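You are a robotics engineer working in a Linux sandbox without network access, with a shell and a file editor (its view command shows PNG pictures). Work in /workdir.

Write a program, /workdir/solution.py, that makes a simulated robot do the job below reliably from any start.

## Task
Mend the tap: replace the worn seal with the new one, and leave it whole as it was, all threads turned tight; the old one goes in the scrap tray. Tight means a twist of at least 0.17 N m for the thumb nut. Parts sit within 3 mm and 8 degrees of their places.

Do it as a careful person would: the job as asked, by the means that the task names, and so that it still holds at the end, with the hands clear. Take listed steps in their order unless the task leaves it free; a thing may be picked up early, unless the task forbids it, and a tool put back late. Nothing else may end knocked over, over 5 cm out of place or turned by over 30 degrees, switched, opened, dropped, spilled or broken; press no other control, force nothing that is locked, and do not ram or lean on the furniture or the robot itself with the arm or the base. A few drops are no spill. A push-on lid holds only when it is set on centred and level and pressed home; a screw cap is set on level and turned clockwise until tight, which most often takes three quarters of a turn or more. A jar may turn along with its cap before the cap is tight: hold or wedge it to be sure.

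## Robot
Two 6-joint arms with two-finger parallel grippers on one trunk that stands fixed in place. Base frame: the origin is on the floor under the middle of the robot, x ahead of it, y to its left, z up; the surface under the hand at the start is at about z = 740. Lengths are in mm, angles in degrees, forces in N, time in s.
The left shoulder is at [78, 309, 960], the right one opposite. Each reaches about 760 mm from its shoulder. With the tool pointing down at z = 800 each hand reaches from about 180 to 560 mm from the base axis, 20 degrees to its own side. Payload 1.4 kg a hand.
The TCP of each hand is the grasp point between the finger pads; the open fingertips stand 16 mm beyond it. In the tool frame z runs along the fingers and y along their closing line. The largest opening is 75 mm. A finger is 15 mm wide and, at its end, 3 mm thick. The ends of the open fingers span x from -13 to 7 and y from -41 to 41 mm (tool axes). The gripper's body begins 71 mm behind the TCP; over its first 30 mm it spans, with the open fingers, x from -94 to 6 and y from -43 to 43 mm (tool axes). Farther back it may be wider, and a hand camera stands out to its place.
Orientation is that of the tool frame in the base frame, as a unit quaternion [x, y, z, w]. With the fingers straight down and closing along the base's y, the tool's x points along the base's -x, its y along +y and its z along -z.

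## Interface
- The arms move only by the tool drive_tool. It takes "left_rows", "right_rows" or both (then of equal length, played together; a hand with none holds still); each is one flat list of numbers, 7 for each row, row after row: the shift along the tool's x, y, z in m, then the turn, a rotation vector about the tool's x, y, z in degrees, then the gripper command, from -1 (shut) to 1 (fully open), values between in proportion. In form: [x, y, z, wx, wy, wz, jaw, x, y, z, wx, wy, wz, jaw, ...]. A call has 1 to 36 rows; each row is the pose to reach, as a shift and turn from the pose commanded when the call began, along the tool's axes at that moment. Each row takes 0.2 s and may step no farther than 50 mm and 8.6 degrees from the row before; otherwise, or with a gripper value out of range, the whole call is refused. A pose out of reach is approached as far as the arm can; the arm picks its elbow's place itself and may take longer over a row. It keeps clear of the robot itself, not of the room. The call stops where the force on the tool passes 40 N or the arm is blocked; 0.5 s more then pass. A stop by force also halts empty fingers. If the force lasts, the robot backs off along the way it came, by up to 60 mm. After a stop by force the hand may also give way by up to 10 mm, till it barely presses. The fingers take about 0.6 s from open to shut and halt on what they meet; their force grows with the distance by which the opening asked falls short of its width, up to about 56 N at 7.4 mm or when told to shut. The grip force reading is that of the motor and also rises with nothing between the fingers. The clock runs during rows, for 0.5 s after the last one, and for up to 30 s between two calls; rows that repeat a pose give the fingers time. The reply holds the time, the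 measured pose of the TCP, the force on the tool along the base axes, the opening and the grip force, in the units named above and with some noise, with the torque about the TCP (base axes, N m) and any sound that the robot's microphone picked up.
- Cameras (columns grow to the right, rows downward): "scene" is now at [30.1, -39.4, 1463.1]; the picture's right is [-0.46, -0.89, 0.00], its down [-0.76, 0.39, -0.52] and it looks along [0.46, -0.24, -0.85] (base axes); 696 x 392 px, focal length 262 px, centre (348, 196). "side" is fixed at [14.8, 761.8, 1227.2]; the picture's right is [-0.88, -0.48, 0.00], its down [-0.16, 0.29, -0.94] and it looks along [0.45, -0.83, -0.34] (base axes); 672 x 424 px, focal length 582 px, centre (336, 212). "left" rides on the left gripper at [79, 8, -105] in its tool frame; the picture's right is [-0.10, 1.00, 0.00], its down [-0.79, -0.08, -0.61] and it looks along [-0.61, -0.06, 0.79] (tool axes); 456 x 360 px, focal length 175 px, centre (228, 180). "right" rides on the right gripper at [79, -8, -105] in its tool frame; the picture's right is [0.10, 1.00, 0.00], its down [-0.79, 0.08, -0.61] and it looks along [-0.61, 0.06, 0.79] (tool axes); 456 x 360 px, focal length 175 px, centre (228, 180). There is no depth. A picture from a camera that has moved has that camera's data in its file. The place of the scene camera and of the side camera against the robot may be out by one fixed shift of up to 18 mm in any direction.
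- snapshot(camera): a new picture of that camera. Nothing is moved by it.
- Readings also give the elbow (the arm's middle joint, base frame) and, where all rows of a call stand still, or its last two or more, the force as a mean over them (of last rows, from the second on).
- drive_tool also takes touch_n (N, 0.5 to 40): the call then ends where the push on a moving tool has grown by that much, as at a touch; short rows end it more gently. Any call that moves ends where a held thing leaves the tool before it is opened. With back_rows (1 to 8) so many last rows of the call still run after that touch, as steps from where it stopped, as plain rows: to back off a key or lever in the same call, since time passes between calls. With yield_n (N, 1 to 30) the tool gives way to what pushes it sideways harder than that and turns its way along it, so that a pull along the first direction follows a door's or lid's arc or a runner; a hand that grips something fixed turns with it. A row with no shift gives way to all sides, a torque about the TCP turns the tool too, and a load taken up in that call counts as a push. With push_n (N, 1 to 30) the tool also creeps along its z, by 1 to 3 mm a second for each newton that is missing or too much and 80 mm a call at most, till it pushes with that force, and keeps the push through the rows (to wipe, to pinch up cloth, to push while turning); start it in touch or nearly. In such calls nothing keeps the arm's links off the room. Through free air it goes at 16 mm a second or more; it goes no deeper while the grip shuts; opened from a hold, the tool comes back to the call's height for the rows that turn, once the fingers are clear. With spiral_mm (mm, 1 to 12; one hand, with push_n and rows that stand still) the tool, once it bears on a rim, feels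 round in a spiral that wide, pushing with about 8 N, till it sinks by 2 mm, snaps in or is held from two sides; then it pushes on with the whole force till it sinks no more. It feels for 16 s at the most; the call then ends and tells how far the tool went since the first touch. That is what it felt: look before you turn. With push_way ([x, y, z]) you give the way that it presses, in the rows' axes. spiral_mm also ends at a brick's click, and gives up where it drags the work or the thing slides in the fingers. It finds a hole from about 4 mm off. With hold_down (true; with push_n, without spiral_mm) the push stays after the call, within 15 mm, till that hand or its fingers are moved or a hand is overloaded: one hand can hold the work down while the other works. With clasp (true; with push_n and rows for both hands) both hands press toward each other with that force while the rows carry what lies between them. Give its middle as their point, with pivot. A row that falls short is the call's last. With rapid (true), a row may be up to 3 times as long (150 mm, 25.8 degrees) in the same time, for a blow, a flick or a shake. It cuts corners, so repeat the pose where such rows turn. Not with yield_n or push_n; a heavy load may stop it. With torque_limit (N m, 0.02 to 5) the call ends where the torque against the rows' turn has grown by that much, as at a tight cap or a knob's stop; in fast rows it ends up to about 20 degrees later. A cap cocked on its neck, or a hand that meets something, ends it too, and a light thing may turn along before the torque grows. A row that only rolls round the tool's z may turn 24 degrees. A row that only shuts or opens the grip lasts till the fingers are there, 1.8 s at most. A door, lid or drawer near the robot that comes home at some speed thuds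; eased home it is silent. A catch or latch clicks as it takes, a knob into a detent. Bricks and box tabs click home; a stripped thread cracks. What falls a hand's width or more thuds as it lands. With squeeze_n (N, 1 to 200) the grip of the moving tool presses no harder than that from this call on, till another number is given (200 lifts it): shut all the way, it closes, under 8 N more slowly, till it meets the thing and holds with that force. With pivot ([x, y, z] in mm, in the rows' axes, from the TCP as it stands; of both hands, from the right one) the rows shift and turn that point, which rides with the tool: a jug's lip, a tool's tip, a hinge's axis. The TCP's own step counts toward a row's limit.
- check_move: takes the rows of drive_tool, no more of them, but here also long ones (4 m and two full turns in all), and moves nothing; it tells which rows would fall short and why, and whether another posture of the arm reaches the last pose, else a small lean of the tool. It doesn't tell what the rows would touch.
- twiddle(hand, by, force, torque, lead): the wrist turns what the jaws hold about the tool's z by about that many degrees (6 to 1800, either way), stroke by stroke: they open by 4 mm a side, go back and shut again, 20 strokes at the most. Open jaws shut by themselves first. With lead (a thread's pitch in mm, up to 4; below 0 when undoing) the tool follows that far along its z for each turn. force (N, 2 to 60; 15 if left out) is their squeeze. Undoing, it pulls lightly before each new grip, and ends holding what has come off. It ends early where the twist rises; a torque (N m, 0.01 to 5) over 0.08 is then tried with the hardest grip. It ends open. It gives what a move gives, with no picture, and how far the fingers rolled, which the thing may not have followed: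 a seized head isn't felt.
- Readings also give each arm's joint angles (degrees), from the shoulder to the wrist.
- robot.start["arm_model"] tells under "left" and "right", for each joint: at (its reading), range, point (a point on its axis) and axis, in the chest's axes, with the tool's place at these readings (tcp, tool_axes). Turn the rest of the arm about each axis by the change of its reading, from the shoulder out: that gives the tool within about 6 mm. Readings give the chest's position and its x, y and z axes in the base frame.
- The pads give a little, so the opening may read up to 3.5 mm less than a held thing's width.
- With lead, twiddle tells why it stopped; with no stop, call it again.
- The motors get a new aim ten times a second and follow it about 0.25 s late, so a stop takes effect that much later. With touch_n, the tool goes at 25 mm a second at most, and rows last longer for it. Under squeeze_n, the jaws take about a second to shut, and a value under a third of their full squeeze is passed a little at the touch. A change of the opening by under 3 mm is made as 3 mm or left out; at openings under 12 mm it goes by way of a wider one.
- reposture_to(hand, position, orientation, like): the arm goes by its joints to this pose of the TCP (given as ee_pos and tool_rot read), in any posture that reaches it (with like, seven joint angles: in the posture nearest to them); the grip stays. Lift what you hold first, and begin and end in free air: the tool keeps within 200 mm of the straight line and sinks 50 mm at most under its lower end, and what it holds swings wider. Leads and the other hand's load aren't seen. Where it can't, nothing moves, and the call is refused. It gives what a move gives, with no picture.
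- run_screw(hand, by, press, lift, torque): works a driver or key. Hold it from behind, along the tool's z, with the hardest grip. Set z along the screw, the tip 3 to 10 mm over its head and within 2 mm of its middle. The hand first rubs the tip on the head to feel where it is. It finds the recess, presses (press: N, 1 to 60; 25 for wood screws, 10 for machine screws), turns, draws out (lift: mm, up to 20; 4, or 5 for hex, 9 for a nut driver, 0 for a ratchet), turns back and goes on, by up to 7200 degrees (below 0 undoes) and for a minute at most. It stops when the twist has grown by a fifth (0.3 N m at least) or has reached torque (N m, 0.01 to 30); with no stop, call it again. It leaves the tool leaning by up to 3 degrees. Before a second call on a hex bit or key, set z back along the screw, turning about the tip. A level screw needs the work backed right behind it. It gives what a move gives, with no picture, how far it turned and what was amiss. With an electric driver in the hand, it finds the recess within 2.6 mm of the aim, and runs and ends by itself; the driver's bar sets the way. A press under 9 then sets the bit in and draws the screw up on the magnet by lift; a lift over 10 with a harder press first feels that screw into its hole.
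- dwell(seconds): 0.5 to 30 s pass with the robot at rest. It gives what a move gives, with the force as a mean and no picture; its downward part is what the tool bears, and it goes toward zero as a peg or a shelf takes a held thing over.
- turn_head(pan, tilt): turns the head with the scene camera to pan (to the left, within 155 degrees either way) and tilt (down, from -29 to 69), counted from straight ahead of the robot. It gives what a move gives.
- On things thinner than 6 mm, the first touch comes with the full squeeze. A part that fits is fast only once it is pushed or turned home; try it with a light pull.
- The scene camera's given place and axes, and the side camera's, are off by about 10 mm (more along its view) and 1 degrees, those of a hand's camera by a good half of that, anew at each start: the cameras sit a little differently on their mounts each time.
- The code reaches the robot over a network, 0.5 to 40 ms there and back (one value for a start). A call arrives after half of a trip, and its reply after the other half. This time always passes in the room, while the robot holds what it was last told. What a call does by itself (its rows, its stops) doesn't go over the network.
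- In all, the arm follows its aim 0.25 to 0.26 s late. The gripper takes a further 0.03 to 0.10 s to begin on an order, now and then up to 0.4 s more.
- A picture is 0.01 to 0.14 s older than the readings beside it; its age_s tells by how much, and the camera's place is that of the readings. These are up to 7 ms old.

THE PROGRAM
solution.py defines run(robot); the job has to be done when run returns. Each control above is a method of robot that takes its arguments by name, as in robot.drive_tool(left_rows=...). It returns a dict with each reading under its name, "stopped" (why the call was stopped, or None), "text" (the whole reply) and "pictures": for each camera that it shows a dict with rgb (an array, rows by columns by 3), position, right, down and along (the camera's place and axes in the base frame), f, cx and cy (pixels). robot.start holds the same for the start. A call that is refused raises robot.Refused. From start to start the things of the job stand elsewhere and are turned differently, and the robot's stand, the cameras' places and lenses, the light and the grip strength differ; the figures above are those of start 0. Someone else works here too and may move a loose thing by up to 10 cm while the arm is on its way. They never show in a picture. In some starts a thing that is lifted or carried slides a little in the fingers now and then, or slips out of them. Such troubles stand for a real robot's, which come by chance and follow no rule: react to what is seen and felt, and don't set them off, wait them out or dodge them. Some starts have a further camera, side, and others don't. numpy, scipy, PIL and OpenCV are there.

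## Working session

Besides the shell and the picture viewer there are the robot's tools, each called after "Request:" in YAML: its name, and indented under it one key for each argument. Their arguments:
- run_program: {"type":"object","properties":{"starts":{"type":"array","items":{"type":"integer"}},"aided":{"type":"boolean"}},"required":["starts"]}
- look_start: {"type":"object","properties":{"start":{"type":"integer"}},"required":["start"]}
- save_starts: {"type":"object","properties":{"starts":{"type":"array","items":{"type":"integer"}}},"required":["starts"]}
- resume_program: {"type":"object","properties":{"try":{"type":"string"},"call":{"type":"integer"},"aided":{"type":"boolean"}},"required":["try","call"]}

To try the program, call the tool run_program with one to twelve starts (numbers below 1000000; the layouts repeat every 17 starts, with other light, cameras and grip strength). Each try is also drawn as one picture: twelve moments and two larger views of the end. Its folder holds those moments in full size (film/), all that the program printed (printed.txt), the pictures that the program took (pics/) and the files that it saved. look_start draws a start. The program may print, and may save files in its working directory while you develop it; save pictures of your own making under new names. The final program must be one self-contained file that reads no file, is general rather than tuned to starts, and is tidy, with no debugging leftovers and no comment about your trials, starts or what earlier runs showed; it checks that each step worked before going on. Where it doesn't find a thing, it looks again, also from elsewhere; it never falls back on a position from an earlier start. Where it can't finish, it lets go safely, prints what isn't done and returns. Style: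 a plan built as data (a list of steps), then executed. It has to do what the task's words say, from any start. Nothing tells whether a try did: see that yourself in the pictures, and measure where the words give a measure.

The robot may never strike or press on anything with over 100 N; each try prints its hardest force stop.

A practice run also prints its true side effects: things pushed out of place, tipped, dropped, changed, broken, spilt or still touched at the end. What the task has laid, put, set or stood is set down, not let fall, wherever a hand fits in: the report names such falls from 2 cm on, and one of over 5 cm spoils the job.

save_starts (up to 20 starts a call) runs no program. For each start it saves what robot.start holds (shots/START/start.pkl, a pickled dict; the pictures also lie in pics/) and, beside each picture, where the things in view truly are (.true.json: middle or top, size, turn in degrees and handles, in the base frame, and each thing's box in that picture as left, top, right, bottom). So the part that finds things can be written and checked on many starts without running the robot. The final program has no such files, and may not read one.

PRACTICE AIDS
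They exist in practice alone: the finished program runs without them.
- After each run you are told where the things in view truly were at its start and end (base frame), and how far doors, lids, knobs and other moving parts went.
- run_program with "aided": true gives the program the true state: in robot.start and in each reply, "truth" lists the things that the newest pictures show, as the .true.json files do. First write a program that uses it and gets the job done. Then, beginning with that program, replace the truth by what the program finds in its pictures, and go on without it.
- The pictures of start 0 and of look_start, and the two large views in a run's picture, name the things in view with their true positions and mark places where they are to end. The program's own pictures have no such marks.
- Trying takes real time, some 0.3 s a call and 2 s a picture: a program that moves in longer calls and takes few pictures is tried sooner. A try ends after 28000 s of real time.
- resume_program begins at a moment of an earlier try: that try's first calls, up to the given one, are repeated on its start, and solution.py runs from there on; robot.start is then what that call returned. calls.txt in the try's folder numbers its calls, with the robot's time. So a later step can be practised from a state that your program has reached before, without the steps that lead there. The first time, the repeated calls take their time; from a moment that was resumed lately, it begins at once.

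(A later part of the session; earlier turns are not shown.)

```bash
        """Look for a part that stands on the board, or lies anyhow; gives the score and its likeliest pose."""
        kind, relief, matches = part.kind, Relief(self.others(part), 0), []
        for blot in self.blots(pic, view, part):
            if not 0.2 * kind.size < blot.area < 3 * kind.size:
                continue
            levels = np.unique(relief.height) if anyhow and kind.tint else []
            sites = [blot.point(blot.filled, level + 8) - 8 * UP for level in levels]
            sites = [site for site in sites if abs(relief.room(site[None])) < 0.1] or [blot.point(blot.filled, 0)]
            for site, tip in itertools.product(sites, [UPRIGHT, *kind.tips * anyhow]):
                turns = 360 if norm(tip) % 180 else kind.turns
                poses = [kind.lying(site, rot(yaw * UP) @ rot(tip)) for yaw in range(0, turns or 1, 15)]
                turned = sorted((blot.match(kind, T) for T in poses), key=lambda match: -match[0])
                matches += [(*match, blot, turns) for match in turned[:8]]
        best = 0.0, None
        for _, guess, blot, turns in sorted(matches, key=lambda match: -match[0])[:20]:
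            doubt = 2 + 0.02 * np.sqrt(kind.size)
            spread = np.diag(np.square([doubt, doubt, 1, 0.2, 0.2, 7 if turns else 0.01]))
            T, score = self.locate(part, pic, view, guess, spread, Fit)
            score = (score + blot.match(kind, T, 0)[0]) / 2 - 0.02 * (turns > kind.turns)
            if score > best[0] and tinted(pic, part, view @ T):
                best = score, nudge(guess, gap(T, guess) * (1, 1, 0, 0, 0, 1))
        return best


def tinted(pic, part, T):
    """Whether a part at T in the camera's frame has its colour; the seals are told apart by it."""
    if part.solids is not SEAL:
        return True
    ring = np.c_[disc(0.38 * part.kind.width), np.full(32, part.kind.height)]
    red, green, blue = np.median(pic.sample(pic.project(apply(T, ring))[None])[0], 0)
    return (red > 1.35 * blue) == (part.kind.tint == 'brass') and red > 0.75 * green and red > 35

''')
EOF
cat > ../src/g_job.py <<'EOF'
# ---------------------------------------------------------------- the job

PITCH = 1.0
THREAD_START = 99.2  # the height at which a nut begins to grip its thread
NUT_GAPE = 34.0
TWIST = 0.33  # N m; the 0.17 that is asked, and room for the joints' friction in the reading
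# Where a part is tried when it does not go on, along and across the hand's heading.
SHIFTS = [(0, 0), (1.2, 0), (-1.2, 0), (0, 0.9), (0, -0.9), (2.3, 0), (-2.3, 0),
          *itertools.product((1.2, -1.2, 2.3, -2.3), (0.9, -0.9))]


class Thread:
    """Turning a nut on its stud, a quarter turn at a stroke, with the hand of that side."""

    def __init__(self, rig, nut):
        self.rig, self.nut = rig, nut
        self.arm = rig.left if nut.home[1, 3] > 0 else rig.right
        self.low, self.high = (-82, 8) if self.arm is rig.left else (-8, 82)
        self.yaw = self.hold = None
        self.bend = np.zeros(6)  # how the joints' reading errors change for each degree of a stroke
        self.idle = []  # the twist read while the nut runs freely

    @property
    def height(self):
        return self.nut.place[2, 3]

    def lean(self, least=26):
        """Lean the hand as its reach needs, and at least so far that it clears the nozzle; gives the tilt."""
        for tilt in range(least, 46, 2):
            self.hold = self.nut.kind.hold(0, tilt)
            yaws = np.linspace(self.low, self.high, 3)
            if self.arm.reaches(*(self.hand(yaw, z) for yaw in yaws for z in (93, 125))):
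                return tilt
        raise Trouble(f'the {self.nut.name} is out of reach')

    def hand(self, yaw, z=None):
        """The hand's pose on the nut, when that is at height z."""
        return self.rig.stand.pose @ flat(*self.nut.home[:2, 3], self.height if z is None else z, yaw) @ self.hold

    def measure(self, doubt=0.7):
        """Look where the hand is, and how high the nut is on its stud; gives how well the nut is seen."""
        rig, nut = self.rig, self.nut
        pic = rig.look(self.arm)
        if pic.score < 0.45:
            raise Lost(rig.stand)
        spread = np.diag(np.square([0.3, 0.3, doubt, 0.1, 0.1, 0.01]))
        T, score = rig.locate(nut, pic, rig.view(self.arm), nut.pose, spread)
        if score > 0.5:
            nut.place = flat(*nut.home[:2, 3], T[2, 3])
        return score

    def centre(self, yaw):
        """Turn the open fingers to a yaw and bring them evenly round the nut."""
        if yaw != self.yaw:
            self.turn(yaw, NUT_GAPE)
        self.measure()
        self.arm.settle(self.hand(yaw), 1.5, 1.5, 4)
        if norm(gap(self.arm.pose, self.hand(yaw))[:3]) > 4.5:
            raise Trouble(f'the fingers do not get round the {self.nut.name}')

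    def approach(self, first, last):
        """Bring the open fingers round the nut, and learn the arm's errors along a stroke."""
        self.lean()
        self.yaw = last
        self.rig.travel(self.arm, raised(self.hand(last), 28), NUT_GAPE)
        if self.measure(2.0) < 0.4 and self.measure(4.0) < 0.4:
            raise Lost(self.nut)
        self.arm.settle(raised(self.hand(last), 22), 2.0, 4)
        self.arm.move(self.hand(last), step=6, free=False)
        self.centre(last)
        error = self.arm.error.copy()
        self.centre(first)
        self.bend = (self.arm.error - error) / (first - last)

    def turn(self, yaw, jaw, **options):
        """Set the fingers, then turn the hand about the stud to a yaw; shut fingers aim a little low."""
        arm, path = self.arm, [self.arm.q]
        for step in np.linspace(self.yaw, yaw, int(abs(yaw - self.yaw) / 11.3) + 2)[1:]:
            q = arm.must_reach(raised(self.hand(step), -1.0 * (jaw == 0)), path[-1])
            path.append(q - self.bend * (step - self.yaw))
        arm.follow([path[1:]], jaw, free=jaw > 0, rapid=True, **options)
        self.rig.state[arm.errors] += self.bend * (yaw - self.yaw)
        self.yaw = yaw

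    def stroke(self, first, last, squeeze):
        """Turn the nut, taking a new grip unless the hand is at the first yaw."""
        if self.yaw != first:
            self.turn(first, NUT_GAPE)
            if not self.arm.settle(self.hand(first), 2.2, 1.8, 6, tries=3):
                self.centre(first)
        self.turn(last, 0, squeeze_n=squeeze)
        if self.arm.opening < self.nut.kind.width - 6:
            raise Trouble(f'the fingers missed the {self.nut.name}')
        self.nut.place[2, 3] = np.clip(self.height + PITCH * (last - first) / 360, self.nut.home[2, 3], THREAD_START)

    def pull(self):
        """Pull lightly at the nut; gives whether it came off."""
        arm, before = self.arm, self.arm.pose
        for arm.load in (0.4, 2.5, 5.0):
            arm.move(raised(before, 14), step=5, free=False)
            if gap(arm.pose, before)[2] > 8:
                self.nut.put(arm.pose @ inv(before) @ self.nut.pose, arm)
                arm.load = self.nut.kind.weight
                return True
        arm.load = 0.0
        arm.move(raised(before, -1), step=5, free=False)
        return False

    def undo(self):
        """Turn the nut off; it ends in the fingers."""
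        self.approach(self.low, self.high)
        for count in range(1, 45):
            self.stroke(self.low, self.high, 200)
            lifted = gap(self.arm.pose, self.hand(self.high))[2] > 3.5
            if (lifted or self.height > THREAD_START - 0.1) and self.pull():
                return
            if count % 7 == 0:
                self.centre(self.low)
        raise Trouble(f'the {self.nut.name} does not come off')

    def start(self):
        """Give a held nut, which has just been set on its stud, its first turn."""
        nut, arm = self.nut, self.arm
        hold = inv(nut.place)
        self.hold, self.yaw = flat(0, 0, 0, -yaw_of(hold)) @ hold, self.high
        arm.load = 0.0
        nut.place, nut.holder = flat(*nut.home[:2, 3], THREAD_START), self.rig.stand
        self.stroke(self.high, self.low, nut.kind.squeeze)
        self.lean()
        self.centre(self.high)

    def run_down(self):
        """Run the nut down with a light grip, which slips once it is seated."""
        for count in range(1, 50):
            self.stroke(self.high, self.low, 25)
            self.idle.append(self.arm.torque[2])
            if count % 7 == 0 or self.height < self.nut.home[2, 3] + 0.1:
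                self.centre(self.high)
                if self.height < self.nut.home[2, 3] + 0.5 or self.idle[-1] > np.median(self.idle) + 0.15:
                    return
        raise Trouble(f'the {self.nut.name} does not run down')

    def tighten(self):
        """Turn the nut with the hardest grip, a little at a time, till the twist is there."""
        for _ in range(10):
            for yaw in np.arange(self.high - 7.5, self.low - 1, -7.5):
                self.turn(yaw, 0, squeeze_n=200)
                if self.arm.torque[2] > np.median(self.idle) + TWIST:
                    return
            self.centre(self.high)
        raise Trouble(f'the {self.nut.name} does not get tight')

    def leave(self):
        """Let go, check that the nut is down on the flange, and rise off it."""
        self.arm.grip(NUT_GAPE)
        self.measure()
        self.arm.move(raised(self.arm.pose, 35), step=8)
        if self.height > self.nut.home[2, 3] + 2:
            raise Trouble(f'the {self.nut.name} is not down on the flange')


class Mender(Hands):
    """The steps of the job. Each may be begun again after trouble, and goes on from what is known by then."""

    def __init__(self, robot):
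        super().__init__(robot)
        self.threads = {part: Thread(self, part) for part in self.parts.values() if part.kind is KINDS['nut']}

    def parking(self, part):
        x, y = part.kind.parking
        return {arm: self.spots(part, (x, y * arm.sign))[:25] for arm in self.arms}

    def put_aside(self, part):
        """Set a held part on a free place of the board."""
        arm = part.holder
        goal = self.fitting(part, arm, inv(part.place), self.parking(part)[arm], Relief(self.others(part), 6, -6))
        if goal is None:
            raise Trouble(f'there is no room for the {part.name}')
        self.set_down(part, goal)

    def fetch(self, part, goals, **options):
        """Take a part in such a way that it can be put at one of the goals; gives that goal, or None.

        A part that has fallen over is first stood up again.
        """
        for _ in range(7):
            tipped = part.tipped
            plan = self.plan_righting(part) if tipped else self.plan(part, goals(), **options)
            if plan is None:
                return None
            if self.take(part, *plan[:2]):
                if not tipped:
                    return plan[2]
                self.set_down(part, plan[2])
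        raise Lost(part)

    def bring(self, part, goals, **options):
        """Fetch a part for its goal; where no hand can do that, it is first put where one can."""
        goal = self.fetch(part, goals, **options)
        if goal is None:
            place, holder, stops = part.place, part.holder, []
            for spot in self.spots(part, (-80, -self.board[1, 3]))[:60:3]:
                part.put(spot, None)
                stops += [spot] * (len(stops) < 5 and self.plan(part, goals(), **options) is not None)
            part.place, part.holder = place, holder
            stop = self.fetch(part, lambda: dict.fromkeys(self.arms, stops))
            if stop is not None:
                self.set_down(part, stop)
                goal = self.fetch(part, goals, **options)
        if goal is None:
            raise Trouble(f'the {part.name} is out of reach')
        return goal

    def insert(self, part, goal):
        """Set a held part on the studs or its seat, turned as at the goal; gives the hand's pose for each height."""
        arm, turns = part.holder, part.kind.turns or 1
        yaw = turns * round(yaw_of(inv(self.stand.pose) @ goal) / turns)

        def hand(z):
            return self.stand.pose @ flat(*part.home[:2, 3], z, yaw) @ inv(part.place)

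        self.inspect(part)
        self.travel(arm, hand(part.entry + 14))
        tops = [part.entry + 0.5]
        for shift in SHIFTS:
            aside = pose(rot(yaw_of(arm.pose) * UP)[:, :2] @ shift)
            for _ in range(3):
                self.inspect(part)
                before = arm.pose
                aim = arm.swung(aside @ hand(part.entry), 4)
                aimed = arm.settle(aim, 0.7, 2.0, 0.6 if part.kind.turns else 4, part.place[:3, 3])
                if aimed and norm(gap(arm.pose, before)[:3]) < 4:
                    break
            arm.dip(part.pose[2, 3] - part.entry + part.kind.sink + 6.5)
            self.inspect(part)
            if part.pose[2, 3] < np.mean(tops) - part.kind.sink:
                return hand
            tops.append(min(part.pose[2, 3], part.entry + 3))
            arm.move(arm.swung(arm.pose, 10), step=4, free=False)
        raise Trouble(f'the {part.name} does not go on')

    def press(self, part, hand):
        """Push a held part home, and harder as long as it is not seen to be there."""
        arm, home, (least, most) = part.holder, part.home[2, 3], part.kind.push
        arm.move(hand(home + 2), step=3, free=False)
        for force in range(0, most + 1, 3):
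            arm.load = -force
            try:
                arm.move(hand(home - 2), step=2, free=False)
            except Stopped:
                break
            if force >= least:
                self.inspect(part)
                if part.pose[2, 3] < home + 0.7:
                    break
        self.check_hold(part)
        if part.pose[2, 3] > home + 8:
            raise Trouble(f'the {part.name} jams')

    def seated(self, part):
        return part.holder is self.stand and part.place[2, 3] < part.home[2, 3] + 1.3 + 2.5 * part.kind.play

    # ---- the steps

    def survey(self, _):
        for arm in self.arms:
            arm.reset(self.resting(arm))
        pic, view = self.find_tap()
        unseen = [part for part in (self.tray, self.parts['new seal']) if not self.find(part, pic, view)]
        for arm in (self.right, self.left):
            self.rest(self.right)
            for place in (-100, arm.sign * 190, 100), (-75, arm.sign * 160, 70), (-60, arm.sign * 220, 70):
                arm.move(hand_pose(place, 0, 10), step=30, turn=8, jaw=WIDEST)
                self.calibrate(arm, self.snapshot(arm.side))
                self.look(arm)
                if arm.mount_score > 0.85 and place[2] < 100:
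                    break
        for part in unseen:
            self.lose(part)
            self.seek(part)

    def unscrew(self, nut):
        if nut.holder is self.stand:
            self.threads[nut].undo()
            self.put_aside(nut)
        self.take_off(nut)

    def take_off(self, part):
        if part.tipped or part.pose[2, 3] > 8:
            goal = self.fetch(part, lambda: self.parking(part))
            if goal is None:
                raise Trouble(f'there is no way to put the {part.name} aside')
            self.set_down(part, goal)

    def scrap(self, part):
        if part.holder is not self.tray:
            goal = self.bring(part, lambda: dict.fromkeys(self.arms, [raised(self.tray.pose, TRAY_FLOOR)]),
                              tilts=range(10, 31, 5), ignore=self.tray)
            arm, goal = part.holder, inv(self.tray.pose) @ goal
            self.hover(arm, raised(self.tray.pose @ goal, 45) @ inv(part.place))
            while self.observe(self.tray, arm, 5) > 15:
                goal = self.fitting(part, arm, inv(part.place), [raised(self.tray.pose, TRAY_FLOOR)],
                                    Relief(self.others(part, self.tray), 6, -6))
                if goal is None:
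                    raise Trouble('the tray has been moved away')
                self.hover(arm, raised(goal, 45) @ inv(part.place))
                goal = inv(self.tray.pose) @ goal
            self.set_down(part, self.tray.pose @ goal, self.tray)

    def mount(self, part):
        if not self.seated(part):
            homes = [part.home @ flat(0, 0, 0, yaw) for yaw in range(0, 360, part.kind.turns or 360)]
            goal = self.bring(part, lambda: dict.fromkeys(self.arms, [self.stand.pose @ home for home in homes]))
            arm, home = part.holder, part.home[2, 3]
            hand = self.insert(part, goal)
            self.press(part, hand)
            part.put(hand(home) @ part.place, arm)
            self.release(part, self.stand, home + 0.7)
            self.observe(part, arm, 1)
            if not self.seated(part):
                raise Trouble(f'the {part.name} does not go home')
        part.place[2, 3] = part.home[2, 3]

    def screw(self, nut):
        thread = self.threads[nut]
        if nut.holder is self.stand:
            thread.approach(thread.high, thread.low)
        else:
            goal = self.bring(nut, lambda: {thread.arm: [self.stand.pose @ nut.home]}, tilts=[thread.lean(18)],
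                              yaws=[yaw_of(self.stand.pose) + thread.high], ignore=self.parts['flange'])
            self.insert(nut, goal)
            thread.start()
        thread.run_down()
        thread.tighten()
        thread.leave()

    def stand_clear(self, _):
        for arm in self.arms:
            self.rest(arm)

    # ---- trouble

    def recover(self, trouble, part):
        """Get both hands clear and empty, and look anew for what is lost and for the part that gave trouble."""
        for arm in self.arms:
            self.withdraw(arm)
        if isinstance(trouble, Lost) and trouble.part is self.stand:
            self.find_tap()
        elif isinstance(trouble, Lost) and not trouble.part.gripped:
            self.lose(trouble.part)
        if part is not None and part.holder is None:
            self.lose(part)
        for lost in list(self.lost):
            self.seek(lost)
        for load in filter(None, map(self.load_of, self.arms)):
            self.put_aside(load)

    def attempt(self, action, name):
        """Do a step of the plan, beginning it again after trouble; gives whether it is done."""
        part, trouble = self.parts.get(name), None
        for _ in range(6):
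            try:
                if trouble:
                    self.recover(trouble, part)
                getattr(self, action)(part)
                return True
            except (Trouble, self.robot.Refused) as caught:
                trouble = caught
                print(f'{describe(action, name)}: {trouble}')
        return False

    def give_up(self):
        """Put down what is held and get the hands clear, as far as that can be done."""
        for arm in self.arms:
            try:
                self.withdraw(arm)
                if self.load_of(arm):
                    self.put_aside(self.load_of(arm))
                self.rest(arm)
            except (Trouble, self.robot.Refused) as trouble:
                print(f'clearing the {arm.side} hand: {trouble}')


PLAN = [
    ('survey', None),
    ('unscrew', 'left nut'),
    ('unscrew', 'right nut'),
    ('take_off', 'flange'),
    ('take_off', 'body'),
    ('scrap', 'worn seal'),
    ('mount', 'new seal'),
    ('mount', 'body'),
    ('mount', 'flange'),
    ('screw', 'left nut'),
    ('screw', 'right nut'),
    ('stand_clear', None),
]


def describe(action, name):
    return action.replace('_', ' ') + (f' the {name}' if name else '')


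def run(robot):
    mender = Mender(robot)
    for done, step in enumerate(PLAN):
        if not mender.attempt(*step):
            mender.give_up()
            print('Not done: ' + ', '.join(describe(*step) for step in PLAN[done:]))
            return
    print('The tap is mended.')
EOF
python3 t15.py; python3 t17.py >/dev/null
```

```text
22_44 109 right blots [(array([  16., -216.]), 538), (array([-43., -97.]), 509), (array([ 80., 175.]), 534)] 
     0:0.62@[-43. -99.   8.] 39:0.68@[ -45. -104.   10.] 90:0.63@[ -46. -100.   12.] 180:0.69@[-41. -93.   8.] 2.9s
22_44 111 right blots [(array([  12., -212.]), 246), (array([-43., -97.]), 513), (array([ 84., 195.]), 1105)] 
     0:0.58@[-43. -98.   8.] 39:0.66@[ -46. -103.   10.] 90:0.58@[ -44. -101.   12.] 180:0.62@[-40. -93.   8.] 2.8s
22_44 110 scene blots [(array([  58., -278.]), 169), (array([ -45., -100.]), 509), (array([-249.,   65.]), 5546), (array([-252., -365.]), 2872), (array([-260., -173.]), 296)] 
     0:0.77@[-47. -98.   8.] 39:0.78@[ -48. -101.   10.] 90:0.77@[-47. -98.  12.] 180:0.69@[ -43. -100.    8.] 2.3s
20_33 25 right blots [(array([-226.,   15.]), 171), (array([  74., -155.]), 570)] 
     0:0.74@[  70. -157.    8.] 39:0.75@[  69. -158.   10.] 90:0.73@[  66. -160.   12.] 180:0.78@[  75. -155.    8.] 2.0s
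20_33 28 scene blots [(array([  72., -155.]), 486), (array([-137.,  -98.]), 243), (array([-234.,  164.]), 351), (array([-238., -323.]), 1602)] 
     0:0.84@[  71. -155.    8.] 39:0.76@[  71. -156.   10.] 90:0.75@[  66. -155.   12.] 180:0.74@[  73. -155.    8.] 2.1s
20_33 29 left blots [(array([   8., -211.]), 152), (array([  73., -156.]), 447)] 
     0:0.75@[  71. -153.    8.] 39:0.68@[  68. -152.   10.] 90:0.75@[  70. -149.   12.] 180:0.74@[  74. -157.    8.] 1.8s
20_33 30 left blots [(array([  12., -211.]), 140), (array([  73., -156.]), 437)] 
     0:0.72@[  71. -153.    8.] 39:0.72@[  68. -152.   10.] 90:0.69@[  67. -151.   12.] 180:0.71@[  74. -157.    8.] 1.9s
22_43 128 right blots [(array([ -88., -176.]), 434)] 
     0:0.94@[ -92. -178.    8.] 39:0.68@[ -97. -183.   10.] 90:0.61@[ -95. -184.   12.] 180:0.60@[ -84. -172.    8.] 1.3s
22_43 129 right blots [(array([ -49., -280.]), 243), (array([ -88., -175.]), 398)] 
     0:0.94@[ -92. -178.    8.] 39:0.62@[ -99. -184.   10.] 90:0.55@[ -96. -183.   12.] 180:0.56@[ -82. -172.    8.] 2.3s
22_35 89 left blots [(array([-58., 134.]), 592), (array([ -23., -200.]), 160)] 
     0:0.90@[-62. 134.   8.] 39:0.64@[-63. 134.  10.] 90:0.68@[-62. 134.  12.] 180:0.66@[-56. 133.   8.] 2.1s
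22_35 90 left blots [(array([-59., 133.]), 584), (array([  -7., -201.]), 293)] 
     0:0.92@[-62. 134.   8.] 39:0.64@[-62. 136.  10.] 90:0.70@[-66. 135.  12.] 180:0.56@[-56. 132.   8.] 2.2s
22_46 105 right blots [(array([-226., -144.]), 380), (array([ -48., -262.]), 164), (array([ -89., -180.]), 526)] 
     0:0.93@[ -92. -182.    8.] 39:0.66@[ -93. -183.   10.] 90:0.69@[ -94. -186.   12.] 180:0.71@[ -88. -179.    8.] 3.1s
22_46 106 right blots [(array([ -34., -235.]), 155), (array([ -89., -181.]), 529)] 
     0:0.92@[ -92. -182.    8.] 39:0.70@[ -94. -184.   10.] 90:0.66@[ -95. -186.   12.] 180:0.68@[ -88. -179.    8.] 2.0s
22_50 90 left blots [(array([-86., 179.]), 702), (array([  30., -217.]), 185)] 
     0:0.68@[-90. 181.   8.] 39:0.64@[-91. 179.  10.] 90:0.63@[-95. 181.  12.] 180:0.56@[-85. 179.   8.] 2.0s
22_50 91 left blots [(array([-85., 177.]), 740), (array([-52., 105.]), 191), (array([  31., -220.]), 186), (array([  96., -250.]), 195)] 
     0:0.70@[-90. 180.   8.] 39:0.59@[-90. 178.  10.] 90:0.61@[-95. 181.  12.] 180:0.49@[-83. 178.   8.] 2.9s
22_41 93 left blots [(array([-83., 182.]), 563), (array([  -8., -212.]), 532)] 
     0:0.86@[-86. 183.   8.] 39:0.68@[-86. 184.  10.] 90:0.71@[-89. 187.  12.] 180:0.69@[-80. 181.   8.] 1.9s
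22_41 94 left blots [(array([-83., 182.]), 556), (array([ -10., -208.]), 456)] 
     0:0.91@[-86. 183.   8.] 39:0.67@[-88. 184.  10.] 90:0.70@[-90. 184.  12.] 180:0.68@[-81. 180.   8.] 1.5s
```

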